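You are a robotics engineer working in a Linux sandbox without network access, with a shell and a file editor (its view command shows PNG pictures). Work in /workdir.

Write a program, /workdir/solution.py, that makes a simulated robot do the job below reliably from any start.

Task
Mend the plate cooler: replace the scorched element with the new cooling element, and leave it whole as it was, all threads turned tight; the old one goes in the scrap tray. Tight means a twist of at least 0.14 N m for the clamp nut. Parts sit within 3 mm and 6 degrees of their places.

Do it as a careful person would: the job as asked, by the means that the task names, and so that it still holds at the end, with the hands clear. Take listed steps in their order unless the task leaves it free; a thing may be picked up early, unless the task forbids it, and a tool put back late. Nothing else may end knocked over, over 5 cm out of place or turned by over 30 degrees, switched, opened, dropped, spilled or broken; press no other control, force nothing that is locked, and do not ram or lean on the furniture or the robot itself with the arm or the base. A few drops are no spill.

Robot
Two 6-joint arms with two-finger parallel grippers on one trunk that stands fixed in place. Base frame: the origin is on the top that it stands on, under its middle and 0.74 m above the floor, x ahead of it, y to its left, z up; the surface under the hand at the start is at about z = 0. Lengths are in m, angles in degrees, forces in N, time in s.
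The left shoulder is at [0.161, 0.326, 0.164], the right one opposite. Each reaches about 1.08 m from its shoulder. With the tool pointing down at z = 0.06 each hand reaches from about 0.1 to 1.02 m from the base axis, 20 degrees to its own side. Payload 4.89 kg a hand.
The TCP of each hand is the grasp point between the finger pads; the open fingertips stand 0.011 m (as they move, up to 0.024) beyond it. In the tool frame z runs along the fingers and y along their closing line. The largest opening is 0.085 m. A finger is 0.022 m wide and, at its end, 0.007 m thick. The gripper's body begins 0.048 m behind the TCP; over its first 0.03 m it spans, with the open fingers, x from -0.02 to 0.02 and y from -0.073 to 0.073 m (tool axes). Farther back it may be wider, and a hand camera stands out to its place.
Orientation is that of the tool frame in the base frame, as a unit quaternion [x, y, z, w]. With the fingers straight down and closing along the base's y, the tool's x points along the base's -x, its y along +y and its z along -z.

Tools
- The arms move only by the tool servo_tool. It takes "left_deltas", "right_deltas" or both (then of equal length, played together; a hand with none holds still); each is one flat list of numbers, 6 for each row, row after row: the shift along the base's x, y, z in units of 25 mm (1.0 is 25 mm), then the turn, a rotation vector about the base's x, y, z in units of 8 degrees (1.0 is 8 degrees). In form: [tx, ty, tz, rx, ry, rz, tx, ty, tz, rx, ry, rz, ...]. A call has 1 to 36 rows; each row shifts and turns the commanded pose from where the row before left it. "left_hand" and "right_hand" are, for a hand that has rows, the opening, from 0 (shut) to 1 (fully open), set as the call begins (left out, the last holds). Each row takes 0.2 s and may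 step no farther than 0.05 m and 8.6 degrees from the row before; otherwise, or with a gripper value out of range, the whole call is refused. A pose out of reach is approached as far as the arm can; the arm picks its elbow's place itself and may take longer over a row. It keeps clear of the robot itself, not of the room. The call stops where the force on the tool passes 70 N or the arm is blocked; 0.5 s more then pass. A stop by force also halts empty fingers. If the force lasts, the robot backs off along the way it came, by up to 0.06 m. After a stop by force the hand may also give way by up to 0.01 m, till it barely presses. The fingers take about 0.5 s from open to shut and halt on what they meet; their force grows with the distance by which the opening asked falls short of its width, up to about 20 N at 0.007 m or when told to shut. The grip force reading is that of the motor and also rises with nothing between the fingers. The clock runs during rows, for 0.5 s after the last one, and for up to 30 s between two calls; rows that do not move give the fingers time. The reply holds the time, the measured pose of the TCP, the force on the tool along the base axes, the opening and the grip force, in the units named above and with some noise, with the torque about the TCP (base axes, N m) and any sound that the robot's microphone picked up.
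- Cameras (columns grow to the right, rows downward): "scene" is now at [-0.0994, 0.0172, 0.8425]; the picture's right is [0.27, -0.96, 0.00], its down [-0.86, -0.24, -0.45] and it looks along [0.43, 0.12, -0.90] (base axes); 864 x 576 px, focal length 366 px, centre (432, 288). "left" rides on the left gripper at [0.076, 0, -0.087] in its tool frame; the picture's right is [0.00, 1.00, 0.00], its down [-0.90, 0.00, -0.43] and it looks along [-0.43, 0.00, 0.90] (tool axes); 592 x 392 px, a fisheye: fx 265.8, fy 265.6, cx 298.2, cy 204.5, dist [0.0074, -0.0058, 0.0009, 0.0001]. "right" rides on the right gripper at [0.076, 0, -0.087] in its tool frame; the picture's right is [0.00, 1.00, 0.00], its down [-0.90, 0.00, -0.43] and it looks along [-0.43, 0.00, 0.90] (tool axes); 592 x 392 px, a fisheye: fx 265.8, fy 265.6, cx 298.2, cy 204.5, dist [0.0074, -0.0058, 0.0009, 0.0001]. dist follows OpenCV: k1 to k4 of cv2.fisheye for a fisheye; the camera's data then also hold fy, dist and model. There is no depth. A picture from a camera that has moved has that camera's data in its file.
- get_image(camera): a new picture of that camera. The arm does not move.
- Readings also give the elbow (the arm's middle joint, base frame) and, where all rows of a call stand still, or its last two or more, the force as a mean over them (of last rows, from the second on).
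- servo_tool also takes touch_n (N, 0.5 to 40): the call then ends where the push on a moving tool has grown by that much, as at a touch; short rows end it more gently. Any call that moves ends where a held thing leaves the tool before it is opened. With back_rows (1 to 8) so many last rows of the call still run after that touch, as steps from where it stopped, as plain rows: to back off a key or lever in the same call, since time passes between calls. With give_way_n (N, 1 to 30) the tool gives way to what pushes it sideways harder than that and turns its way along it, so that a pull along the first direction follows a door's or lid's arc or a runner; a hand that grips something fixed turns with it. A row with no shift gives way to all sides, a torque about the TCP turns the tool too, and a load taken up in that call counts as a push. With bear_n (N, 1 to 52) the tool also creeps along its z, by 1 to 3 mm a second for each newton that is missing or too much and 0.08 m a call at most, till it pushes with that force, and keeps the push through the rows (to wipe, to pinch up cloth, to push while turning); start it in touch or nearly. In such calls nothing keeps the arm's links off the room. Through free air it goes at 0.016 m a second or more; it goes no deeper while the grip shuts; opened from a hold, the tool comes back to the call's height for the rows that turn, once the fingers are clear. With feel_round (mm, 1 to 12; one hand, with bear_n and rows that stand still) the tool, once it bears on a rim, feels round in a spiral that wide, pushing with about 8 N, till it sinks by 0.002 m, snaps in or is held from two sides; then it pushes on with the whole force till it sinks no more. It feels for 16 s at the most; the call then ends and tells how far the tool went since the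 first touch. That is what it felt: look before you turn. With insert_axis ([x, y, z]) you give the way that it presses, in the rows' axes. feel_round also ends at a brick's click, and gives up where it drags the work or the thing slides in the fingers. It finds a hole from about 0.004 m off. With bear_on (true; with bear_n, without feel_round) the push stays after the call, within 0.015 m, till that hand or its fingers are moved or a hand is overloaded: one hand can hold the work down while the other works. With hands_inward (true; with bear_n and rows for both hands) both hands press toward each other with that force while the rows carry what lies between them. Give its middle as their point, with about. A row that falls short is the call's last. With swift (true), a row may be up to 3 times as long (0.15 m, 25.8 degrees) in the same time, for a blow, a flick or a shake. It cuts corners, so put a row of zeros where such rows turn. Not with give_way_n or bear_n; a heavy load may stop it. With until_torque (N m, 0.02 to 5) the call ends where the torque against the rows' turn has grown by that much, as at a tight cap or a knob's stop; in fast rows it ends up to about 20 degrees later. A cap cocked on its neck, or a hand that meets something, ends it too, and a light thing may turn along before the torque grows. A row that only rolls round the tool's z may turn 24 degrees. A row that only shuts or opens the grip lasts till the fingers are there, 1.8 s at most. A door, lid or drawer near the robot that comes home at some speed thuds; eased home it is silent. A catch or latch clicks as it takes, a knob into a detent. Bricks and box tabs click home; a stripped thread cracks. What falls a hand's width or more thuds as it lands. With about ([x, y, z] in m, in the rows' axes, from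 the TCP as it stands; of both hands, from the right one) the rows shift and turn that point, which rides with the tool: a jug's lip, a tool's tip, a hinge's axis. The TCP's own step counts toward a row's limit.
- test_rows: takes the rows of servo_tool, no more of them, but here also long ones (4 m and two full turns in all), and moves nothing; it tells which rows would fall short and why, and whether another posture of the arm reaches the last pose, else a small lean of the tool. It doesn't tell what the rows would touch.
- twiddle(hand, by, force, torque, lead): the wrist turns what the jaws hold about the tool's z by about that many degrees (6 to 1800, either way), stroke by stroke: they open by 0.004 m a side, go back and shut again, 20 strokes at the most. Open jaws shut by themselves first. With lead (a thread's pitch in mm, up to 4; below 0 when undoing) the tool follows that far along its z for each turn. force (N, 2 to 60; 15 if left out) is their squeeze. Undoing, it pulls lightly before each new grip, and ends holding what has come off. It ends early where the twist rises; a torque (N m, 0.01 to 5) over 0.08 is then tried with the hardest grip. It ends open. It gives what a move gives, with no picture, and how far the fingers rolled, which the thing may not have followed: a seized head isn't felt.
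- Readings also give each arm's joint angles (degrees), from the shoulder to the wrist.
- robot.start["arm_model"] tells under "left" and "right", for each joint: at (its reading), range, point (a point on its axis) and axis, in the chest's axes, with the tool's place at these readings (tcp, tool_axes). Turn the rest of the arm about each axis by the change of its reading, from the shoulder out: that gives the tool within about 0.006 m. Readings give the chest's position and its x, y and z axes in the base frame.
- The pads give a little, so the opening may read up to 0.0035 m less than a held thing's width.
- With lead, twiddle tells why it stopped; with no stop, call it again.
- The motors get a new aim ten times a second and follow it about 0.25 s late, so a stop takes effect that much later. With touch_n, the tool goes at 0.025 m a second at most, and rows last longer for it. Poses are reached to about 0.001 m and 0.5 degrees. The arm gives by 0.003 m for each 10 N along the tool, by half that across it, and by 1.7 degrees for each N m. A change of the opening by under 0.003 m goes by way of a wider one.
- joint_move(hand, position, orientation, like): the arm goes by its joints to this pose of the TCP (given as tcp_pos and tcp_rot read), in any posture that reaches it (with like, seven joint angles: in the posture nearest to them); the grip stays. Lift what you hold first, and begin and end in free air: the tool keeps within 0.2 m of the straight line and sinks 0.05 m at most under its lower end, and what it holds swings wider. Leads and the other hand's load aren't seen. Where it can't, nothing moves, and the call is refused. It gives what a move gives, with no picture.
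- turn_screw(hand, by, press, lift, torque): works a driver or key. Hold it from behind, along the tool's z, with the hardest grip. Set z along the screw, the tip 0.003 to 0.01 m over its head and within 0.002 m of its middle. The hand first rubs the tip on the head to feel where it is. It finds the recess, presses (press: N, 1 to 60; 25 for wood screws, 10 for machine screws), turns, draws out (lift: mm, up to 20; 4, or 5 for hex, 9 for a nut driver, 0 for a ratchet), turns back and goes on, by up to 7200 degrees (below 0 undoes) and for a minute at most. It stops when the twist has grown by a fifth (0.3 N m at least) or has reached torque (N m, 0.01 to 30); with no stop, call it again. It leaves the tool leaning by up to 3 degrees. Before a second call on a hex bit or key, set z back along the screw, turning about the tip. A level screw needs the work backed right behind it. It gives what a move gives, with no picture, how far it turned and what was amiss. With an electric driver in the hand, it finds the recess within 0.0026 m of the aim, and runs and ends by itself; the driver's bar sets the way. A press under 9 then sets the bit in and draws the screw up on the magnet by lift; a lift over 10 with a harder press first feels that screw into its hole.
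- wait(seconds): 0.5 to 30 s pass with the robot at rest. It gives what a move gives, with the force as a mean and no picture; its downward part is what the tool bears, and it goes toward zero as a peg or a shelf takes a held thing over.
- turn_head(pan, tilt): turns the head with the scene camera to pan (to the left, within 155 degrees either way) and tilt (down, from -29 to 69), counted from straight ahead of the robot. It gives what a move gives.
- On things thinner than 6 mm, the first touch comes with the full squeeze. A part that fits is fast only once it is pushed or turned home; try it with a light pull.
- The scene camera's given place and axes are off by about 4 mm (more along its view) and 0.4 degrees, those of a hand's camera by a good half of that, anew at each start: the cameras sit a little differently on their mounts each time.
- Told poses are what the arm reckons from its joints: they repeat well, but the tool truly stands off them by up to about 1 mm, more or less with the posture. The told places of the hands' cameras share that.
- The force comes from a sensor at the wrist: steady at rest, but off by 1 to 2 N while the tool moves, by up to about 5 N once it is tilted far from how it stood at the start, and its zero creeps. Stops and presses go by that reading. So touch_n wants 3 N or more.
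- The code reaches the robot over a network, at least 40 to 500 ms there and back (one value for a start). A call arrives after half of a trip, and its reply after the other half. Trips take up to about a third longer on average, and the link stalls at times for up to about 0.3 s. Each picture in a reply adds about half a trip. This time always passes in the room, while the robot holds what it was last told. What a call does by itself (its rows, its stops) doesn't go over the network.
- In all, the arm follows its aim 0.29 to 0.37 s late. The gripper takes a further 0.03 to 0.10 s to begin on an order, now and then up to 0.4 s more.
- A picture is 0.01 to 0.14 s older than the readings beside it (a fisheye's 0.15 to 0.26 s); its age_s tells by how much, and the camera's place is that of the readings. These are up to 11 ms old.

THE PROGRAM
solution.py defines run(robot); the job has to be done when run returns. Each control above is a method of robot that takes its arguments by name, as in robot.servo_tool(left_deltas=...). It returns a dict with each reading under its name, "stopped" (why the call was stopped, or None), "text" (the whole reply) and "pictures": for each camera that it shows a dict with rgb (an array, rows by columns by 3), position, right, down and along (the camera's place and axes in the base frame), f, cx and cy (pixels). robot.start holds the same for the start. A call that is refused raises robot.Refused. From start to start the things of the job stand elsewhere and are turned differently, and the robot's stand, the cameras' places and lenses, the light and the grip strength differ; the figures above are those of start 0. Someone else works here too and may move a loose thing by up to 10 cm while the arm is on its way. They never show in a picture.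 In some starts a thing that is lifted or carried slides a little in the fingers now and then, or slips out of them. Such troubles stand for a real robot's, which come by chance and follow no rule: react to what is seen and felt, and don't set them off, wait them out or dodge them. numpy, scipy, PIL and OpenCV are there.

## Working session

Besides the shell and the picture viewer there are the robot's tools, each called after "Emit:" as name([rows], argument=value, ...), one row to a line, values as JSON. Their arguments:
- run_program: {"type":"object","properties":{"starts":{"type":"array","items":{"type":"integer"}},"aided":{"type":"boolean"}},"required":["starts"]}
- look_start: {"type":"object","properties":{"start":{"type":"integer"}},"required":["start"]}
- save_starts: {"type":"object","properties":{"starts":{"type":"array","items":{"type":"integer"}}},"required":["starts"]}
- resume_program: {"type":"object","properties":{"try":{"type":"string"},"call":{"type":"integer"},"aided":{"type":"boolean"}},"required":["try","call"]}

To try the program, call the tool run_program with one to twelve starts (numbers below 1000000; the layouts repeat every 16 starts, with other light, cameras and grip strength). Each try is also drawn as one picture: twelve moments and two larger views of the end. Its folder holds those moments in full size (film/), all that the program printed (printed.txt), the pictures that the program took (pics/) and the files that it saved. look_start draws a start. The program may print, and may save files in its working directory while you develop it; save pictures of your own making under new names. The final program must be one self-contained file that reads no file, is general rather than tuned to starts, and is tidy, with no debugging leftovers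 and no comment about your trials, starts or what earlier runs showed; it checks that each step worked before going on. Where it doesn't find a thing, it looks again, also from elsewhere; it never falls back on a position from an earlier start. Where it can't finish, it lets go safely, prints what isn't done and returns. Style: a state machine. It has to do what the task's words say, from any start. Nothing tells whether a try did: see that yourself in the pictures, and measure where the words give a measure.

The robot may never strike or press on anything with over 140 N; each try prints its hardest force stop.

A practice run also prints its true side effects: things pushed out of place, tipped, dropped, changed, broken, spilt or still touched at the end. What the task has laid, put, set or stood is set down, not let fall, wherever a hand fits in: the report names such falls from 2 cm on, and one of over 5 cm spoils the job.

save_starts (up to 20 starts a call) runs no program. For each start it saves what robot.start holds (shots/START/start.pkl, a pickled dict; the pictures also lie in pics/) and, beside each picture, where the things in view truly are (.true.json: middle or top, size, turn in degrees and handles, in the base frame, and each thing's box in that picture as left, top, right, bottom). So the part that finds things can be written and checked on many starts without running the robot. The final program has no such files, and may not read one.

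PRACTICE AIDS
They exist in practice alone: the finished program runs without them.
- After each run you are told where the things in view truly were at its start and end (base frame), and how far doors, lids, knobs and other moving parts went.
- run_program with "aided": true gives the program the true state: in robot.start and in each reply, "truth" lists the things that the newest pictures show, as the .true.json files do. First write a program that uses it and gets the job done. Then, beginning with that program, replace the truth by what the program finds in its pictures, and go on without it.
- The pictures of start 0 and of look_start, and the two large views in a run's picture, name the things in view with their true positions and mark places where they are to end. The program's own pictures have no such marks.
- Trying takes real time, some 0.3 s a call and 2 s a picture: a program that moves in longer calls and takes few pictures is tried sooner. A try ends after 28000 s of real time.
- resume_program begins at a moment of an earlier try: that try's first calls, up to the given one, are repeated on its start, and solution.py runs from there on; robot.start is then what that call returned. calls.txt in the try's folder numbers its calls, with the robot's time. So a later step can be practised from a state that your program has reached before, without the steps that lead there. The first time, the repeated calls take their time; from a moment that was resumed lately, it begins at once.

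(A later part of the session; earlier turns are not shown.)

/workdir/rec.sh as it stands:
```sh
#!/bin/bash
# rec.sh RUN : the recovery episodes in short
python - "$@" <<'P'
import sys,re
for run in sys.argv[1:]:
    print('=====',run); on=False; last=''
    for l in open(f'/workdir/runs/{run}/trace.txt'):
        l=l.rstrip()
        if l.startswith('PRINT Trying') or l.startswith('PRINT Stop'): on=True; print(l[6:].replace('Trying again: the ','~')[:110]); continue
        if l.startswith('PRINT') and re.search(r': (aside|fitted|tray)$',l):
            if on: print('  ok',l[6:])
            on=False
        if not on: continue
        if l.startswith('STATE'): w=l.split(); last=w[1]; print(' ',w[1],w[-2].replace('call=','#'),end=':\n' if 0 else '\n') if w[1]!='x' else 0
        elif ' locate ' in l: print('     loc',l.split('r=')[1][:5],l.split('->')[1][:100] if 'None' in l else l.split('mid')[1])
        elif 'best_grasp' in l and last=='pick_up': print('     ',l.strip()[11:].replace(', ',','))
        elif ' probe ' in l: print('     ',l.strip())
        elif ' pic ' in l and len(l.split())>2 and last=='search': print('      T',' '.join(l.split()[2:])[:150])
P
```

Emit:
run_program(starts=[112,113,114,115,116,117,118,119,120,121,122,123], aided=true)

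```text
start 112: the program ran to its end; ended at 1469 s after 821 calls; force stops 0; side effects: none; picture: runs/018_start112/film.png
truly, at the start (base frame, m): cooling element middle [0.265, 0.36, 0.022], turned -90.0 degrees; heat sink middle [0.3, 0.17, 0.053], turned -90.0 degrees; square fan middle [0.3, 0.17, 0.075], turned -90.0 degrees; filter guard middle [0.3, 0.17, 0.09], turned -90.0 degrees; stud collar middle [0.325, 0.195, 0.1], turned -90.0 degrees; stud collar middle [0.275, 0.145, 0.1], turned -90.0 degrees; clamp nut middle [0.325, 0.195, 0.113], turned -90.0 degrees; clamp nut middle [0.275, 0.145, 0.113], turned -90.0 degrees; scrap tray top [0.27, -0.05, 0.015], turned 90.0 degrees; cold plate middle [0.3, 0.17, 0.062], turned -90.0 degrees; beige project board middle [0.34, 0.17, 0.01], turned -90.0 degrees; scrap tray middle [0.27, -0.05, 0.02], turned -90.0 degrees; cooler leaflet middle [0.614, 0.18, 0.133], turned -90.0 degrees; grey work sock middle [0.391, 0.701, 0.003], its own corners (two of the hem, then the upper outer ends) [[0.575, 0.649, 0.006], [0.391, 0.79, 0.001], [0.189, 0.693, 0.002], [0.227, 0.622, 0.005]], the middle of its top edge [0.413, 0.689, 0.002], 100% lying open; grey work sock middle [0.391, 0.826, 0.003], its own corners (two of the hem, then the upper outer ends) [[0.575, 0.774, 0.006], [0.391, 0.915, 0.001], [0.189, 0.818, 0.002], [0.227, 0.747, 0.005]], the middle of its top edge [0.413, 0.814, 0.002], 100% lying open
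truly, at the end (base frame, m): cooling element middle [0.3, 0.17, 0.039], turned -91.0 degrees; heat sink middle [0.299, 0.169, 0.054], turned -91.0 degrees; square fan middle [0.3, 0.17, 0.075], turned -91.0 degrees; filter guard middle [0.299, 0.17, 0.09], turned -91.0 degrees; stud collar middle [0.325, 0.194, 0.1], turned -64.0 degrees; stud collar middle [0.274, 0.144, 0.1], turned -7.0 degrees; clamp nut middle [0.325, 0.195, 0.113], turned -64.0 degrees; clamp nut middle [0.275, 0.145, 0.113], turned 15.0 degrees; scorched element middle [0.27, -0.05, 0.017], turned -90.0 degrees; scrap tray top [0.27, -0.05, 0.015], turned 90.0 degrees; scrap tray middle [0.27, -0.05, 0.02], turned -90.0 degrees; cold plate middle [0.3, 0.17, 0.062], turned -91.0 degrees; beige project board middle [0.34, 0.17, 0.01], turned -90.0 degrees; orange t-shirt middle [0.363, -0.357, 0.048], its own corners (two of the hem, then the upper outer ends) [[0.354, -0.263, 0.007], [0.382, -0.368, 0.006], [0.233, -0.277, 0.016], [0.422, -0.288, 0.005]], the middle of its top edge [0.33, -0.468, 0.009], 12% lying open; cooler leaflet middle [0.614, 0.18, 0.133], turned -90.0 degrees
[190] drop collar down
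[193] ~collar has slipped out of the fingers.
[273] ~heat sink has slipped out of the fingers.
[386] ~heat sink does not go home.
[443] drop fan up
[446] ~fan has slipped out of the fingers.
[500] drop guard carry
[503] ~guard has slipped out of the fingers.
[604] ~guard has slid in the fingers.
[820] The cooler is mended.
end t=1469 calls=821 real=2607

start 113: the program ran to its end; ended at 1003 s after 611 calls; force stops 0; side effects: none; picture: runs/018_start113/film.png
truly, at the start (base frame, m): cooling element middle [0.265, 0.36, 0.022], turned -90.0 degrees; heat sink middle [0.3, 0.17, 0.053], turned -90.0 degrees; square fan middle [0.3, 0.17, 0.075], turned -90.0 degrees; filter guard middle [0.3, 0.17, 0.09], turned -90.0 degrees; stud collar middle [0.325, 0.195, 0.1], turned -90.0 degrees; stud collar middle [0.275, 0.145, 0.1], turned -90.0 degrees; clamp nut middle [0.325, 0.195, 0.113], turned -90.0 degrees; clamp nut middle [0.275, 0.145, 0.113], turned -90.0 degrees; scrap tray top [0.166, 0.193, 0.013], turned 15.0 degrees; cold plate middle [0.3, 0.17, 0.062], turned -90.0 degrees; beige project board middle [0.34, 0.17, 0.01], turned -90.0 degrees; grey work sock middle [0.391, 0.701, 0.003], its own corners (two of the hem, then the upper outer ends) [[0.575, 0.649, 0.006], [0.391, 0.79, 0.001], [0.189, 0.693, 0.002], [0.227, 0.622, 0.005]], the middle of its top edge [0.413, 0.689, 0.002], 100% lying open; cooler leaflet middle [0.622, 0.192, 0.133], turned -90.0 degrees; scrap tray middle [0.165, 0.193, 0.017], turned -165.0 degrees
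truly, at the end (base frame, m): cooling element middle [0.3, 0.17, 0.039], turned -90.0 degrees; heat sink middle [0.3, 0.069, 0.041], turned -82.0 degrees; square fan middle [0.423, 0.296, 0.021], turned -90.0 degrees; filter guard middle [0.402, 0.043, 0.016], turned -90.0 degrees; stud collar middle [0.363, 0.296, 0.017], turned -51.0 degrees; stud collar middle [0.342, 0.044, 0.017], turned -25.0 degrees; clamp nut middle [0.321, 0.296, 0.019], turned 164.0 degrees; clamp nut middle [0.299, 0.043, 0.019], turned 157.0 degrees; scorched element middle [0.167, 0.193, 0.015], turned -89.0 degrees; scrap tray top [0.166, 0.193, 0.013], turned 15.0 degrees; cold plate middle [0.299, 0.17, 0.062], turned -90.0 degrees; beige project board middle [0.34, 0.17, 0.01], turned -90.0 degrees; cooler leaflet middle [0.622, 0.192, 0.133], turned -90.0 degrees; scrap tray middle [0.165, 0.193, 0.017], turned -165.0 degrees
[267] drop heat sink down
[270] ~heat sink has slipped out of the fingers.
[350] drop heat sink carry
[353] ~heat sink has slipped out of the fingers.
[610] Stopping: the heat sink is not to be found.
[610] Not done: fit the heat sink, fit the fan, fit the guard, fit the collar, fit the collar, fit the clamp nut, fit the clamp nut, the last check.
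end t=1003 calls=611 real=2017

start 114: the program ran to its end; ended at 1350 s after 776 calls; force stops 0; side effects: none; picture: runs/018_start114/film.png
truly, at the start (base frame, m): cooling element middle [0.265, 0.36, 0.022], turned -90.0 degrees; heat sink middle [0.3, 0.17, 0.053], turned -90.0 degrees; square fan middle [0.3, 0.17, 0.075], turned -90.0 degrees; filter guard middle [0.3, 0.17, 0.09], turned -90.0 degrees; stud collar middle [0.325, 0.195, 0.1], turned -90.0 degrees; stud collar middle [0.275, 0.145, 0.1], turned -90.0 degrees; clamp nut middle [0.325, 0.195, 0.113], turned -90.0 degrees; clamp nut middle [0.275, 0.145, 0.113], turned -90.0 degrees; scrap tray top [0.27, -0.05, 0.015], turned 90.0 degrees; cooler leaflet middle [0.618, 0.157, 0.133], turned -91.0 degrees; beige project board middle [0.34, 0.17, 0.01], turned -90.0 degrees; cold plate middle [0.3, 0.17, 0.062], turned -90.0 degrees; grey work sock middle [0.391, 0.701, 0.003], its own corners (two of the hem, then the upper outer ends) [[0.575, 0.649, 0.006], [0.391, 0.79, 0.001], [0.189, 0.693, 0.002], [0.227, 0.622, 0.005]], the middle of its top edge [0.413, 0.689, 0.002], 100% lying open; scrap tray middle [0.27, -0.05, 0.02], turned -90.0 degrees; grey work sock middle [0.391, 0.826, 0.003], its own corners (two of the hem, then the upper outer ends) [[0.575, 0.774, 0.006], [0.391, 0.915, 0.001], [0.189, 0.818, 0.002], [0.227, 0.747, 0.005]], the middle of its top edge [0.413, 0.814, 0.002], 100% lying open
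truly, at the end (base frame, m): cooling element middle [0.3, 0.17, 0.039], turned -89.0 degrees; heat sink middle [0.301, 0.17, 0.053], turned -90.0 degrees; square fan middle [0.3, 0.17, 0.075], turned -89.0 degrees; filter guard middle [0.3, 0.17, 0.09], turned -89.0 degrees; stud collar middle [0.325, 0.196, 0.099], turned -49.0 degrees; stud collar middle [0.274, 0.144, 0.1], turned 116.0 degrees; clamp nut middle [0.325, 0.195, 0.112], turned -2.0 degrees; clamp nut middle [0.275, 0.145, 0.113], turned 15.0 degrees; scorched element middle [0.271, -0.05, 0.017], turned -90.0 degrees; scrap tray top [0.27, -0.05, 0.015], turned 90.0 degrees; scrap tray middle [0.27, -0.05, 0.02], turned -90.0 degrees; cold plate middle [0.3, 0.17, 0.062], turned -89.0 degrees; beige project board middle [0.34, 0.17, 0.01], turned -90.0 degrees; orange t-shirt middle [0.362, -0.357, 0.047], its own corners (two of the hem, then the upper outer ends) [[0.354, -0.263, 0.008], [0.382, -0.368, 0.006], [0.233, -0.277, 0.016], [0.422, -0.288, 0.005]], the middle of its top edge [0.33, -0.468, 0.009], 12% lying open; cooler leaflet middle [0.618, 0.157, 0.133], turned -91.0 degrees
[239] drop fan carry
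[242] ~fan has slipped out of the fingers.
[289] ~hand does not reach the place.
[323] ~hand does not reach the place.
[369] ~hand does not reach the place.
[566] drop guard up
[569] ~guard has slipped out of the fingers.
[775] The cooler is mended.
end t=1350 calls=776 real=2825

start 115: the program ran to its end; ended at 1329 s after 696 calls; force stops 0; side effects: none; picture: runs/018_start115/film.png
truly, at the start (base frame, m): cooling element middle [0.265, 0.31, 0.022], turned -90.0 degrees; heat sink middle [0.3, 0.12, 0.053], turned -90.0 degrees; square fan middle [0.3, 0.12, 0.075], turned -90.0 degrees; filter guard middle [0.3, 0.12, 0.09], turned -90.0 degrees; stud collar middle [0.325, 0.145, 0.1], turned -90.0 degrees; stud collar middle [0.275, 0.095, 0.1], turned -90.0 degrees; clamp nut middle [0.325, 0.145, 0.113], turned -90.0 degrees; clamp nut middle [0.275, 0.095, 0.113], turned -90.0 degrees; scrap tray top [0.27, -0.1, 0.015], turned 90.0 degrees; cold plate middle [0.3, 0.12, 0.062], turned -90.0 degrees; cooler leaflet middle [0.615, 0.12, 0.133], turned -90.0 degrees; beige project board middle [0.34, 0.12, 0.01], turned -90.0 degrees; scrap tray middle [0.27, -0.1, 0.02], turned -90.0 degrees; grey work sock middle [0.391, 0.651, 0.003], its own corners (two of the hem, then the upper outer ends) [[0.575, 0.599, 0.006], [0.391, 0.74, 0.001], [0.189, 0.643, 0.002], [0.227, 0.572, 0.005]], the middle of its top edge [0.413, 0.639, 0.002], 100% lying open
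truly, at the end (base frame, m): cooling element middle [0.301, 0.121, 0.039], turned -90.0 degrees; heat sink middle [0.301, 0.121, 0.053], turned -90.0 degrees; square fan middle [0.301, 0.121, 0.075], turned -90.0 degrees; filter guard middle [0.301, 0.121, 0.09], turned -90.0 degrees; stud collar middle [0.326, 0.146, 0.099], turned -71.0 degrees; stud collar middle [0.275, 0.095, 0.1], turned 57.0 degrees; clamp nut middle [0.325, 0.145, 0.112], turned 43.0 degrees; clamp nut middle [0.275, 0.095, 0.113], turned 12.0 degrees; scorched element middle [0.27, -0.099, 0.017], turned -90.0 degrees; scrap tray top [0.27, -0.1, 0.015], turned 90.0 degrees; scrap tray middle [0.27, -0.1, 0.02], turned -90.0 degrees; cold plate middle [0.3, 0.12, 0.062], turned -90.0 degrees; beige project board middle [0.34, 0.12, 0.01], turned -90.0 degrees; orange t-shirt middle [0.363, -0.407, 0.048], its own corners (two of the hem, then the upper outer ends) [[0.354, -0.313, 0.007], [0.382, -0.418, 0.006], [0.233, -0.327, 0.016], [0.422, -0.338, 0.005]], the middle of its top edge [0.33, -0.518, 0.009], 12% lying open; cooler leaflet middle [0.615, 0.12, 0.133], turned -90.0 degrees
[222] drop guard up
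[225] ~guard has slipped out of the fingers.
[366] drop heat sink up
[369] ~heat sink has slipped out of the fingers.
[429] drop fan down
[432] ~fan has slipped out of the fingers.
[695] The cooler is mended.
end t=1329 calls=696 real=2570

start 116: the program ran to its end; ended at 1433 s after 734 calls; force stops 0; side effects: none; picture: runs/018_start116/film.png
truly, at the start (base frame, m): cooling element middle [0.265, 0.36, 0.022], turned -90.0 degrees; heat sink middle [0.3, 0.17, 0.053], turned -90.0 degrees; square fan middle [0.3, 0.17, 0.075], turned -90.0 degrees; filter guard middle [0.3, 0.17, 0.09], turned -90.0 degrees; stud collar middle [0.325, 0.195, 0.1], turned -90.0 degrees; stud collar middle [0.275, 0.145, 0.1], turned -90.0 degrees; clamp nut middle [0.325, 0.195, 0.113], turned -90.0 degrees; clamp nut middle [0.275, 0.145, 0.113], turned -90.0 degrees; scrap tray top [0.27, -0.05, 0.015], turned 90.0 degrees; grey work sock middle [0.391, 0.701, 0.003], its own corners (two of the hem, then the upper outer ends) [[0.575, 0.649, 0.006], [0.391, 0.79, 0.001], [0.189, 0.693, 0.002], [0.227, 0.622, 0.005]], the middle of its top edge [0.413, 0.689, 0.002], 100% lying open; grey work sock middle [0.391, 0.826, 0.003], its own corners (two of the hem, then the upper outer ends) [[0.575, 0.774, 0.006], [0.391, 0.915, 0.001], [0.189, 0.818, 0.002], [0.227, 0.747, 0.005]], the middle of its top edge [0.413, 0.814, 0.002], 100% lying open; cooler leaflet middle [0.613, 0.158, 0.133], turned -90.0 degrees; cold plate middle [0.3, 0.17, 0.062], turned -90.0 degrees; scrap tray middle [0.27, -0.05, 0.02], turned -90.0 degrees; beige project board middle [0.34, 0.17, 0.01], turned -90.0 degrees
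truly, at the end (base frame, m): cooling element middle [0.301, 0.17, 0.039], turned -90.0 degrees; heat sink middle [0.301, 0.169, 0.054], turned -90.0 degrees; square fan middle [0.301, 0.169, 0.075], turned -90.0 degrees; filter guard middle [0.301, 0.169, 0.09], turned -90.0 degrees; stud collar middle [0.326, 0.194, 0.1], turned -92.0 degrees; stud collar middle [0.274, 0.143, 0.1], turned 22.0 degrees; clamp nut middle [0.325, 0.195, 0.113], turned -76.0 degrees; clamp nut middle [0.276, 0.144, 0.113], turned 14.0 degrees; scorched element middle [0.27, -0.051, 0.017], turned -90.0 degrees; scrap tray top [0.27, -0.05, 0.015], turned 90.0 degrees; scrap tray middle [0.27, -0.05, 0.02], turned -90.0 degrees; cold plate middle [0.301, 0.169, 0.062], turned -90.0 degrees; beige project board middle [0.34, 0.17, 0.01], turned -90.0 degrees; orange t-shirt middle [0.363, -0.357, 0.048], its own corners (two of the hem, then the upper outer ends) [[0.354, -0.263, 0.007], [0.382, -0.368, 0.006], [0.233, -0.277, 0.016], [0.422, -0.288, 0.005]], the middle of its top edge [0.33, -0.468, 0.009], 12% lying open; cooler leaflet middle [0.613, 0.158, 0.133], turned -90.0 degrees
[117] drop clamp nut carry
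[120] ~clamp nut has slipped out of the fingers.
[139] ~hand met something on its way to the clamp nut.
[435] ~fingers did not meet the guard.
[491] drop collar carry
[494] ~collar has slipped out of the fingers.
[558] drop collar carry
[561] ~collar has slipped out of the fingers.
[733] The cooler is mended.
end t=1432 calls=734 real=2584

start 117: the program ran to its end; ended at 1276 s after 722 calls; force stops 0; side effects: none; picture: runs/018_start117/film.png
truly, at the start (base frame, m): cooling element middle [0.215, 0.31, 0.022], turned -90.0 degrees; heat sink middle [0.25, 0.12, 0.053], turned -90.0 degrees; square fan middle [0.25, 0.12, 0.075], turned -90.0 degrees; filter guard middle [0.25, 0.12, 0.09], turned -90.0 degrees; stud collar middle [0.275, 0.145, 0.1], turned -90.0 degrees; stud collar middle [0.225, 0.095, 0.1], turned -90.0 degrees; clamp nut middle [0.275, 0.145, 0.113], turned -90.0 degrees; clamp nut middle [0.225, 0.095, 0.113], turned -90.0 degrees; scrap tray top [0.22, -0.1, 0.015], turned 90.0 degrees; orange t-shirt middle [0.333, -0.411, 0.046], its own corners (two of the hem, then the upper outer ends) [[0.326, -0.315, 0.008], [0.352, -0.421, 0.006], [0.202, -0.329, 0.016], [0.395, -0.341, 0.005]], the middle of its top edge [0.296, -0.521, 0.008], 12% lying open; washing basket middle [0.308, -0.527, 0.043], turned 178.0 degrees; scrap tray middle [0.22, -0.1, 0.02], turned -90.0 degrees; grey work sock middle [0.341, 0.651, 0.003], its own corners (two of the hem, then the upper outer ends) [[0.525, 0.599, 0.006], [0.341, 0.74, 0.001], [0.139, 0.643, 0.002], [0.177, 0.572, 0.005]], the middle of its top edge [0.363, 0.639, 0.002], 100% lying open; cooler leaflet middle [0.565, 0.12, 0.133], turned -90.0 degrees
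truly, at the end (base frame, m): cooling element middle [0.25, 0.12, 0.039], turned -91.0 degrees; heat sink middle [0.25, 0.12, 0.054], turned -91.0 degrees; square fan middle [0.249, 0.12, 0.075], turned -91.0 degrees; filter guard middle [0.25, 0.12, 0.09], turned -91.0 degrees; stud collar middle [0.275, 0.144, 0.1], turned -23.0 degrees; stud collar middle [0.224, 0.095, 0.1], turned 22.0 degrees; clamp nut middle [0.275, 0.145, 0.113], turned -66.0 degrees; clamp nut middle [0.225, 0.095, 0.113], turned 105.0 degrees; scorched element middle [0.22, -0.101, 0.017], turned -91.0 degrees; scrap tray top [0.22, -0.1, 0.015], turned 90.0 degrees; scrap tray middle [0.22, -0.1, 0.02], turned -90.0 degrees; cold plate middle [0.25, 0.12, 0.062], turned -91.0 degrees; beige project board middle [0.29, 0.12, 0.01], turned -90.0 degrees; orange t-shirt middle [0.333, -0.411, 0.046], its own corners (two of the hem, then the upper outer ends) [[0.326, -0.315, 0.008], [0.352, -0.421, 0.006], [0.202, -0.329, 0.016], [0.395, -0.341, 0.005]], the middle of its top edge [0.296, -0.521, 0.008], 12% lying open; cooler leaflet middle [0.565, 0.12, 0.133], turned -90.0 degrees; green wiping cloth middle [0.017, 0.776, 0.02], its own corners [[-0.006, 0.851, 0.01], [-0.076, 0.706, 0.005], [0.106, 0.707, 0.014], [0.085, 0.851, 0.042]], 30% lying open
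[262] drop heat sink down
[265] ~heat sink has slipped out of the fingers.
[320] drop new element carry
[323] ~new element has slipped out of the fingers.
[580] drop clamp nut carry
[583] ~clamp nut has slipped out of the fingers.
[721] The cooler is mended.
end t=1276 calls=722 real=2451

start 118: the program ran to its end; ended at 1665 s after 925 calls; force stops 0; side effects: none; picture: runs/018_start118/film.png
truly, at the start (base frame, m): cooling element middle [0.265, 0.36, 0.022], turned -90.0 degrees; heat sink middle [0.3, 0.17, 0.053], turned -90.0 degrees; square fan middle [0.3, 0.17, 0.075], turned -90.0 degrees; filter guard middle [0.3, 0.17, 0.09], turned -90.0 degrees; stud collar middle [0.325, 0.195, 0.1], turned -90.0 degrees; stud collar middle [0.275, 0.145, 0.1], turned -90.0 degrees; clamp nut middle [0.325, 0.195, 0.113], turned -90.0 degrees; clamp nut middle [0.275, 0.145, 0.113], turned -90.0 degrees; scrap tray top [0.27, -0.05, 0.015], turned 90.0 degrees; scrap tray middle [0.27, -0.05, 0.02], turned -90.0 degrees; cold plate middle [0.3, 0.17, 0.062], turned -90.0 degrees; cooler leaflet middle [0.615, 0.17, 0.133], turned -90.0 degrees; grey work sock middle [0.391, 0.701, 0.003], its own corners (two of the hem, then the upper outer ends) [[0.575, 0.649, 0.006], [0.391, 0.79, 0.001], [0.189, 0.693, 0.002], [0.227, 0.622, 0.005]], the middle of its top edge [0.413, 0.689, 0.002], 100% lying open; beige project board middle [0.34, 0.17, 0.01], turned -90.0 degrees; grey work sock middle [0.391, 0.826, 0.003], its own corners (two of the hem, then the upper outer ends) [[0.575, 0.774, 0.006], [0.391, 0.915, 0.001], [0.189, 0.818, 0.002], [0.227, 0.747, 0.005]], the middle of its top edge [0.413, 0.814, 0.002], 100% lying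 open
truly, at the end (base frame, m): cooling element middle [0.3, 0.17, 0.039], turned 180.0 degrees; heat sink middle [0.301, 0.17, 0.053], turned -91.0 degrees; square fan middle [0.3, 0.17, 0.075], turned -91.0 degrees; filter guard middle [0.3, 0.171, 0.09], turned -91.0 degrees; stud collar middle [0.325, 0.196, 0.099], turned -75.0 degrees; stud collar middle [0.274, 0.145, 0.1], turned 71.0 degrees; clamp nut middle [0.325, 0.195, 0.112], turned 34.0 degrees; clamp nut middle [0.275, 0.145, 0.113], turned 15.0 degrees; scorched element middle [0.271, -0.049, 0.017], turned -90.0 degrees; scrap tray top [0.27, -0.05, 0.015], turned 90.0 degrees; scrap tray middle [0.27, -0.05, 0.02], turned -90.0 degrees; cold plate middle [0.3, 0.17, 0.062], turned -91.0 degrees; beige project board middle [0.34, 0.17, 0.01], turned -90.0 degrees; orange t-shirt middle [0.363, -0.357, 0.048], its own corners (two of the hem, then the upper outer ends) [[0.354, -0.263, 0.007], [0.382, -0.368, 0.006], [0.233, -0.277, 0.016], [0.422, -0.288, 0.005]], the middle of its top edge [0.33, -0.468, 0.009], 12% lying open; cooler leaflet middle [0.615, 0.17, 0.133], turned -90.0 degrees
[189] drop collar carry
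[192] ~collar has slipped out of the fingers.
[346] ~new element has slipped out of the fingers.
[370] ~new element has slipped out of the fingers.
[426] ~new element has slipped out of the fingers.
[483] drop heat sink carry
[486] ~heat sink has slipped out of the fingers.
[604] ~fan does not go home.
[632] ~fingers met something on their way round the fan.
[690] drop guard down
[693] ~guard has slipped out of the fingers.
[924] The cooler is mended.
end t=1665 calls=925 real=2800

start 119: the program ran to its end; ended at 1290 s after 702 calls; force stops 0; side effects: none; picture: runs/018_start119/film.png
truly, at the start (base frame, m): cooling element middle [0.215, 0.31, 0.022], turned -90.0 degrees; heat sink middle [0.25, 0.12, 0.053], turned -90.0 degrees; square fan middle [0.25, 0.12, 0.075], turned -90.0 degrees; filter guard middle [0.25, 0.12, 0.09], turned -90.0 degrees; stud collar middle [0.275, 0.145, 0.1], turned -90.0 degrees; stud collar middle [0.225, 0.095, 0.1], turned -90.0 degrees; clamp nut middle [0.275, 0.145, 0.113], turned -90.0 degrees; clamp nut middle [0.225, 0.095, 0.113], turned -90.0 degrees; scrap tray top [0.22, -0.1, 0.015], turned 90.0 degrees; orange t-shirt middle [0.333, -0.411, 0.046], its own corners (two of the hem, then the upper outer ends) [[0.326, -0.315, 0.008], [0.352, -0.421, 0.006], [0.202, -0.329, 0.016], [0.395, -0.341, 0.005]], the middle of its top edge [0.296, -0.521, 0.008], 12% lying open; grey work sock middle [0.341, 0.651, 0.003], its own corners (two of the hem, then the upper outer ends) [[0.525, 0.599, 0.006], [0.341, 0.74, 0.001], [0.139, 0.643, 0.002], [0.177, 0.572, 0.005]], the middle of its top edge [0.363, 0.639, 0.002], 100% lying open; cooler leaflet middle [0.565, 0.12, 0.133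], turned -90.0 degrees; washing basket middle [0.308, -0.527, 0.043], turned 178.0 degrees
truly, at the end (base frame, m): cooling element middle [0.25, 0.12, 0.039], turned -90.0 degrees; heat sink middle [0.25, 0.121, 0.054], turned -90.0 degrees; square fan middle [0.25, 0.121, 0.075], turned -90.0 degrees; filter guard middle [0.25, 0.121, 0.09], turned -90.0 degrees; stud collar middle [0.274, 0.146, 0.1], turned -61.0 degrees; stud collar middle [0.224, 0.095, 0.1], turned 4.0 degrees; clamp nut middle [0.274, 0.145, 0.113], turned -73.0 degrees; clamp nut middle [0.225, 0.095, 0.113], turned 16.0 degrees; scorched element middle [0.22, -0.1, 0.017], turned -90.0 degrees; scrap tray top [0.22, -0.1, 0.015], turned 90.0 degrees; scrap tray middle [0.22, -0.1, 0.02], turned -90.0 degrees; cold plate middle [0.25, 0.12, 0.062], turned -90.0 degrees; beige project board middle [0.289, 0.12, 0.01], turned -90.0 degrees; orange t-shirt middle [0.333, -0.411, 0.046], its own corners (two of the hem, then the upper outer ends) [[0.326, -0.315, 0.008], [0.352, -0.421, 0.006], [0.202, -0.329, 0.016], [0.395, -0.341, 0.005]], the middle of its top edge [0.296, -0.521, 0.008], 12% lying open; cooler leaflet middle [0.565, 0.12, 0.133], turned -90.0 degrees; green wiping cloth middle [0.017, 0.776, 0.02], its own corners [[-0.006, 0.851, 0.01], [-0.076, 0.706, 0.005], [0.106, 0.707, 0.014], [0.085, 0.851, 0.042]], 30% lying open
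[225] drop guard up
[228] ~guard has slipped out of the fingers.
[366] drop heat sink up
[369] ~heat sink has slipped out of the fingers.
[401] ~heat sink has slid in the fingers.
[463] ~fan has slid in the fingers.
[701] The cooler is mended.
end t=1290 calls=702 real=2264

start 120: the program ran to its end; ended at 1317 s after 765 calls; force stops 0; side effects: none; picture: runs/018_start120/film.png
truly, at the start (base frame, m): cooling element middle [0.265, 0.36, 0.022], turned -90.0 degrees; heat sink middle [0.3, 0.17, 0.053], turned -90.0 degrees; square fan middle [0.3, 0.17, 0.075], turned -90.0 degrees; filter guard middle [0.3, 0.17, 0.09], turned -90.0 degrees; stud collar middle [0.325, 0.195, 0.1], turned -90.0 degrees; stud collar middle [0.275, 0.145, 0.1], turned -90.0 degrees; clamp nut middle [0.325, 0.195, 0.113], turned -90.0 degrees; clamp nut middle [0.275, 0.145, 0.113], turned -90.0 degrees; scrap tray top [0.27, -0.05, 0.015], turned 90.0 degrees; grey work sock middle [0.391, 0.701, 0.003], its own corners (two of the hem, then the upper outer ends) [[0.575, 0.649, 0.006], [0.391, 0.79, 0.001], [0.189, 0.693, 0.002], [0.227, 0.622, 0.005]], the middle of its top edge [0.413, 0.689, 0.002], 100% lying open; grey work sock middle [0.391, 0.826, 0.003], its own corners (two of the hem, then the upper outer ends) [[0.575, 0.774, 0.006], [0.391, 0.915, 0.001], [0.189, 0.818, 0.002], [0.227, 0.747, 0.005]], the middle of its top edge [0.413, 0.814, 0.002], 100% lying open; scrap tray middle [0.27, -0.05, 0.02], turned -90.0 degrees; cold plate middle [0.3, 0.17, 0.062], turned -90.0 degrees; cooler leaflet middle [0.615, 0.17, 0.133], turned -90.0 degrees; beige project board middle [0.34, 0.17, 0.01], turned -90.0 degrees
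truly, at the end (base frame, m): cooling element middle [0.3, 0.17, 0.039], turned -91.0 degrees; heat sink middle [0.301, 0.171, 0.054], turned -91.0 degrees; square fan middle [0.3, 0.171, 0.075], turned -91.0 degrees; filter guard middle [0.3, 0.17, 0.09], turned -1.0 degrees; stud collar middle [0.325, 0.195, 0.1], turned -41.0 degrees; stud collar middle [0.274, 0.146, 0.1], turned -53.0 degrees; clamp nut middle [0.326, 0.195, 0.113], turned -28.0 degrees; clamp nut middle [0.275, 0.145, 0.113], turned -30.0 degrees; scorched element middle [0.271, -0.049, 0.017], turned -90.0 degrees; scrap tray top [0.27, -0.05, 0.015], turned 90.0 degrees; scrap tray middle [0.27, -0.05, 0.02], turned -90.0 degrees; cold plate middle [0.301, 0.17, 0.062], turned -90.0 degrees; beige project board middle [0.34, 0.17, 0.01], turned -90.0 degrees; orange t-shirt middle [0.363, -0.357, 0.048], its own corners (two of the hem, then the upper outer ends) [[0.354, -0.263, 0.007], [0.382, -0.368, 0.006], [0.233, -0.277, 0.016], [0.422, -0.288, 0.005]], the middle of its top edge [0.33, -0.468, 0.009], 12% lying open; cooler leaflet middle [0.615, 0.17, 0.133], turned -90.0 degrees
[229] drop guard carry
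[232] ~guard has slipped out of the fingers.
[382] drop heat sink down
[385] ~heat sink has slipped out of the fingers.
[430] ~heat sink is not felt where it was seen.
[488] drop fan down
[491] ~fan has slipped out of the fingers.
[764] The cooler is mended.
end t=1317 calls=765 real=2364

start 121: the program ran to its end; ended at 1158 s after 711 calls; force stops 0; side effects: none; picture: runs/018_start121/film.png
truly, at the start (base frame, m): cooling element middle [0.265, 0.36, 0.022], turned -90.0 degrees; heat sink middle [0.3, 0.17, 0.053], turned -90.0 degrees; square fan middle [0.3, 0.17, 0.075], turned -90.0 degrees; filter guard middle [0.3, 0.17, 0.09], turned -90.0 degrees; stud collar middle [0.325, 0.195, 0.1], turned -90.0 degrees; stud collar middle [0.275, 0.145, 0.1], turned -90.0 degrees; clamp nut middle [0.325, 0.195, 0.113], turned -90.0 degrees; clamp nut middle [0.275, 0.145, 0.113], turned -90.0 degrees; scrap tray top [0.27, -0.05, 0.015], turned 90.0 degrees; cooler leaflet middle [0.615, 0.17, 0.133], turned -90.0 degrees; beige project board middle [0.34, 0.17, 0.01], turned -90.0 degrees; cold plate middle [0.3, 0.17, 0.062], turned -90.0 degrees; scrap tray middle [0.27, -0.05, 0.02], turned -90.0 degrees; grey work sock middle [0.391, 0.701, 0.003], its own corners (two of the hem, then the upper outer ends) [[0.575, 0.649, 0.006], [0.391, 0.79, 0.001], [0.189, 0.693, 0.002], [0.227, 0.622, 0.005]], the middle of its top edge [0.413, 0.689, 0.002], 100% lying open
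truly, at the end (base frame, m): cooling element middle [0.3, 0.169, 0.039], turned -91.0 degrees; heat sink middle [0.3, 0.169, 0.054], turned -91.0 degrees; square fan middle [0.3, 0.169, 0.075], turned -91.0 degrees; filter guard middle [0.3, 0.169, 0.09], turned -91.0 degrees; stud collar middle [0.325, 0.194, 0.1], turned -68.0 degrees; stud collar middle [0.274, 0.144, 0.1], turned -4.0 degrees; clamp nut middle [0.325, 0.194, 0.113], turned -113.0 degrees; clamp nut middle [0.275, 0.144, 0.113], turned -42.0 degrees; scorched element middle [0.271, -0.05, 0.017], turned -90.0 degrees; scrap tray top [0.27, -0.05, 0.015], turned 90.0 degrees; scrap tray middle [0.27, -0.05, 0.02], turned -90.0 degrees; cold plate middle [0.3, 0.169, 0.062], turned -90.0 degrees; beige project board middle [0.34, 0.169, 0.01], turned -90.0 degrees; orange t-shirt middle [0.363, -0.357, 0.048], its own corners (two of the hem, then the upper outer ends) [[0.354, -0.263, 0.007], [0.382, -0.368, 0.006], [0.233, -0.277, 0.016], [0.422, -0.288, 0.005]], the middle of its top edge [0.33, -0.468, 0.009], 12% lying open; cooler leaflet middle [0.615, 0.17, 0.133], turned -90.0 degrees
[119] drop clamp nut down
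[122] ~clamp nut has slipped out of the fingers.
[220] drop collar up
[223] ~collar has slipped out of the fingers.
[381] ~fingers did not meet the heat sink.
[503] drop collar down
[506] ~collar has slipped out of the fingers.
[710] The cooler is mended.
end t=1158 calls=711 real=2161

start 122: the program ran to its end; ended at 1515 s after 756 calls; force stops 0; side effects: none; picture: runs/018_start122/film.png
truly, at the start (base frame, m): cooling element middle [0.265, 0.36, 0.022], turned -90.0 degrees; heat sink middle [0.3, 0.17, 0.053], turned -90.0 degrees; square fan middle [0.3, 0.17, 0.075], turned -90.0 degrees; filter guard middle [0.3, 0.17, 0.09], turned -90.0 degrees; stud collar middle [0.325, 0.195, 0.1], turned -90.0 degrees; stud collar middle [0.275, 0.145, 0.1], turned -90.0 degrees; clamp nut middle [0.325, 0.195, 0.113], turned -90.0 degrees; clamp nut middle [0.275, 0.145, 0.113], turned -90.0 degrees; scrap tray top [0.27, -0.05, 0.015], turned 90.0 degrees; cooler leaflet middle [0.615, 0.17, 0.133], turned -90.0 degrees; beige project board middle [0.34, 0.17, 0.01], turned -90.0 degrees; cold plate middle [0.3, 0.17, 0.062], turned -90.0 degrees; scrap tray middle [0.27, -0.05, 0.02], turned -90.0 degrees; grey work sock middle [0.391, 0.701, 0.003], its own corners (two of the hem, then the upper outer ends) [[0.575, 0.649, 0.006], [0.391, 0.79, 0.001], [0.189, 0.693, 0.002], [0.227, 0.622, 0.005]], the middle of its top edge [0.413, 0.689, 0.002], 100% lying open
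truly, at the end (base frame, m): cooling element middle [0.301, 0.17, 0.039], turned -90.0 degrees; heat sink middle [0.301, 0.17, 0.054], turned -90.0 degrees; square fan middle [0.301, 0.17, 0.075], turned -90.0 degrees; filter guard middle [0.301, 0.17, 0.09], turned -90.0 degrees; stud collar middle [0.325, 0.195, 0.1], turned -45.0 degrees; stud collar middle [0.275, 0.145, 0.1], turned 7.0 degrees; clamp nut middle [0.325, 0.195, 0.113], turned -101.0 degrees; clamp nut middle [0.275, 0.145, 0.113], turned 177.0 degrees; scorched element middle [0.27, -0.05, 0.017], turned 0.0 degrees; scrap tray top [0.27, -0.05, 0.015], turned 90.0 degrees; scrap tray middle [0.27, -0.05, 0.02], turned -90.0 degrees; cold plate middle [0.3, 0.17, 0.062], turned -90.0 degrees; beige project board middle [0.34, 0.17, 0.01], turned -90.0 degrees; orange t-shirt middle [0.363, -0.357, 0.048], its own corners (two of the hem, then the upper outer ends) [[0.354, -0.263, 0.007], [0.382, -0.368, 0.006], [0.233, -0.277, 0.016], [0.422, -0.288, 0.005]], the middle of its top edge [0.33, -0.468, 0.009], 12% lying open; cooler leaflet middle [0.615, 0.17, 0.133], turned -90.0 degrees
[256] drop heat sink up
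[259] ~heat sink has slipped out of the fingers.
[315] drop scorched element carry
[318] ~scorched element has slipped out of the fingers.
[339] ~fingers met something on their way round the scorched element.
[466] ~fingers met something on their way round the fan.
[646] drop clamp nut carry
[649] ~clamp nut has slipped out of the fingers.
[755] The cooler is mended.
end t=1515 calls=756 real=2595

start 123: the program ran to its end; ended at 1274 s after 668 calls; force stops 0; side effects: none; picture: runs/018_start123/film.png
truly, at the start (base frame, m): cooling element middle [0.265, 0.36, 0.022], turned -90.0 degrees; heat sink middle [0.3, 0.17, 0.053], turned -90.0 degrees; square fan middle [0.3, 0.17, 0.075], turned -90.0 degrees; filter guard middle [0.3, 0.17, 0.09], turned -90.0 degrees; stud collar middle [0.325, 0.195, 0.1], turned -90.0 degrees; stud collar middle [0.275, 0.145, 0.1], turned -90.0 degrees; clamp nut middle [0.325, 0.195, 0.113], turned -90.0 degrees; clamp nut middle [0.275, 0.145, 0.113], turned -90.0 degrees; scrap tray top [0.27, -0.05, 0.015], turned 90.0 degrees; scrap tray middle [0.27, -0.05, 0.02], turned -90.0 degrees; cold plate middle [0.3, 0.17, 0.062], turned -90.0 degrees; beige project board middle [0.34, 0.17, 0.01], turned -90.0 degrees; cooler leaflet middle [0.615, 0.17, 0.133], turned -90.0 degrees; grey work sock middle [0.391, 0.701, 0.003], its own corners (two of the hem, then the upper outer ends) [[0.575, 0.649, 0.006], [0.391, 0.79, 0.001], [0.189, 0.693, 0.002], [0.227, 0.622, 0.005]], the middle of its top edge [0.413, 0.689, 0.002], 100% lying open; grey work sock middle [0.391, 0.826, 0.003], its own corners (two of the hem, then the upper outer ends) [[0.575, 0.774, 0.006], [0.391, 0.915, 0.001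], [0.189, 0.818, 0.002], [0.227, 0.747, 0.005]], the middle of its top edge [0.413, 0.814, 0.002], 100% lying open
truly, at the end (base frame, m): cooling element middle [0.3, 0.17, 0.039], turned -90.0 degrees; heat sink middle [0.299, 0.171, 0.054], turned -91.0 degrees; square fan middle [0.299, 0.17, 0.075], turned -91.0 degrees; filter guard middle [0.3, 0.171, 0.09], turned -90.0 degrees; stud collar middle [0.324, 0.196, 0.1], turned -69.0 degrees; stud collar middle [0.274, 0.145, 0.1], turned -50.0 degrees; clamp nut middle [0.325, 0.195, 0.113], turned -95.0 degrees; clamp nut middle [0.275, 0.146, 0.113], turned -31.0 degrees; scorched element middle [0.27, -0.049, 0.017], turned -90.0 degrees; scrap tray top [0.27, -0.05, 0.015], turned 90.0 degrees; scrap tray middle [0.27, -0.05, 0.02], turned -90.0 degrees; cold plate middle [0.3, 0.171, 0.062], turned -90.0 degrees; beige project board middle [0.34, 0.17, 0.01], turned -90.0 degrees; orange t-shirt middle [0.363, -0.357, 0.048], its own corners (two of the hem, then the upper outer ends) [[0.354, -0.263, 0.007], [0.382, -0.368, 0.006], [0.233, -0.277, 0.016], [0.422, -0.288, 0.005]], the middle of its top edge [0.33, -0.468, 0.009], 12% lying open; cooler leaflet middle [0.615, 0.17, 0.133], turned -90.0 degrees
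[379] drop guard up
[382] ~guard has slipped out of the fingers.
[437] drop collar carry
[440] ~collar has slipped out of the fingers.
[527] drop clamp nut up
[530] ~clamp nut has slipped out of the fingers.
[667] The cooler is mended.
end t=1274 calls=668 real=2254
```

```bash
cd /workdir && ls runs | tail -13 && ./rec.sh 018_start113 018_start114 | cut -c1-150
```

```text
017_start111
018_start112
018_start113
018_start114
018_start115
018_start116
018_start117
018_start118
018_start119
018_start120
018_start121
018_start122
018_start123
===== 018_start113
~heat sink has slipped out of the fingers.
  search #270
      T heatsink:[300,-37,23],-91.0,0
     loc 0.022  [299.6, -36.8, 24.4] tilt 1
  ok heat sink: aside
~heat sink has slipped out of the fingers.
  search #353
      T heatsink:[300,69,41],-82.0,90
     loc 0.022  None
      probe None
     loc 0.022  None
     loc 0.022  None
     loc 0.05   None
     loc 0.022  None
     loc 0.022  None
     loc 0.022  None
     loc 0.022  None
     loc 0.022  None
     loc 0.022  None
     loc 0.022  None
     loc 0.022  None
     loc 0.022  None
     loc 0.022  None
     loc 0.022  None
     loc 0.022  None
     loc 0.022  None
     loc 0.022  None
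     loc 0.022  None
Stopping: the heat sink is not to be found.
  give_up #610
  withdraw #610
===== 018_start114
~fan has slipped out of the fingers.
  search #242
      T heatsink:[301,170,54],-90.0,0 squarefan:[272,284,50],61.0,90
     loc 0.05   None
     loc 0.022  None
     loc 0.022  None
~hand does not reach the place.
  search #289
     loc 0.05   None
     loc 0.022  None
~hand does not reach the place.
  search #323
     loc 0.05   None
     loc 0.022  None
     loc 0.022  None
~hand does not reach the place.
  search #369
     loc 0.05   None
     loc 0.022  None
     loc 0.022  [273.4, 283.2, 49.5] tilt 90
  pick_up #411
      [262.0,279.1,54.7,19.6,11.8,-33.3] pitch -35->55 snug False cost 13.6
  lay_aside #416
  search #421
      T squarefan:[430,-79,21],-90.0,0
     loc 0.022  [431.7, -79.9, 20.6] tilt 2
  ok fan: aside
~guard has slipped out of the fingers.
  search #569
     loc 0.022  [424.6, 42.0, 15.8] tilt 0
  pick_up #585
      [424.6,42.0,31.8,-0.9,0.0,-0.0] pitch 0->0 snug True cost 0.0
  fit_on #596
      probe 0.1
  ok guard: fitted
```

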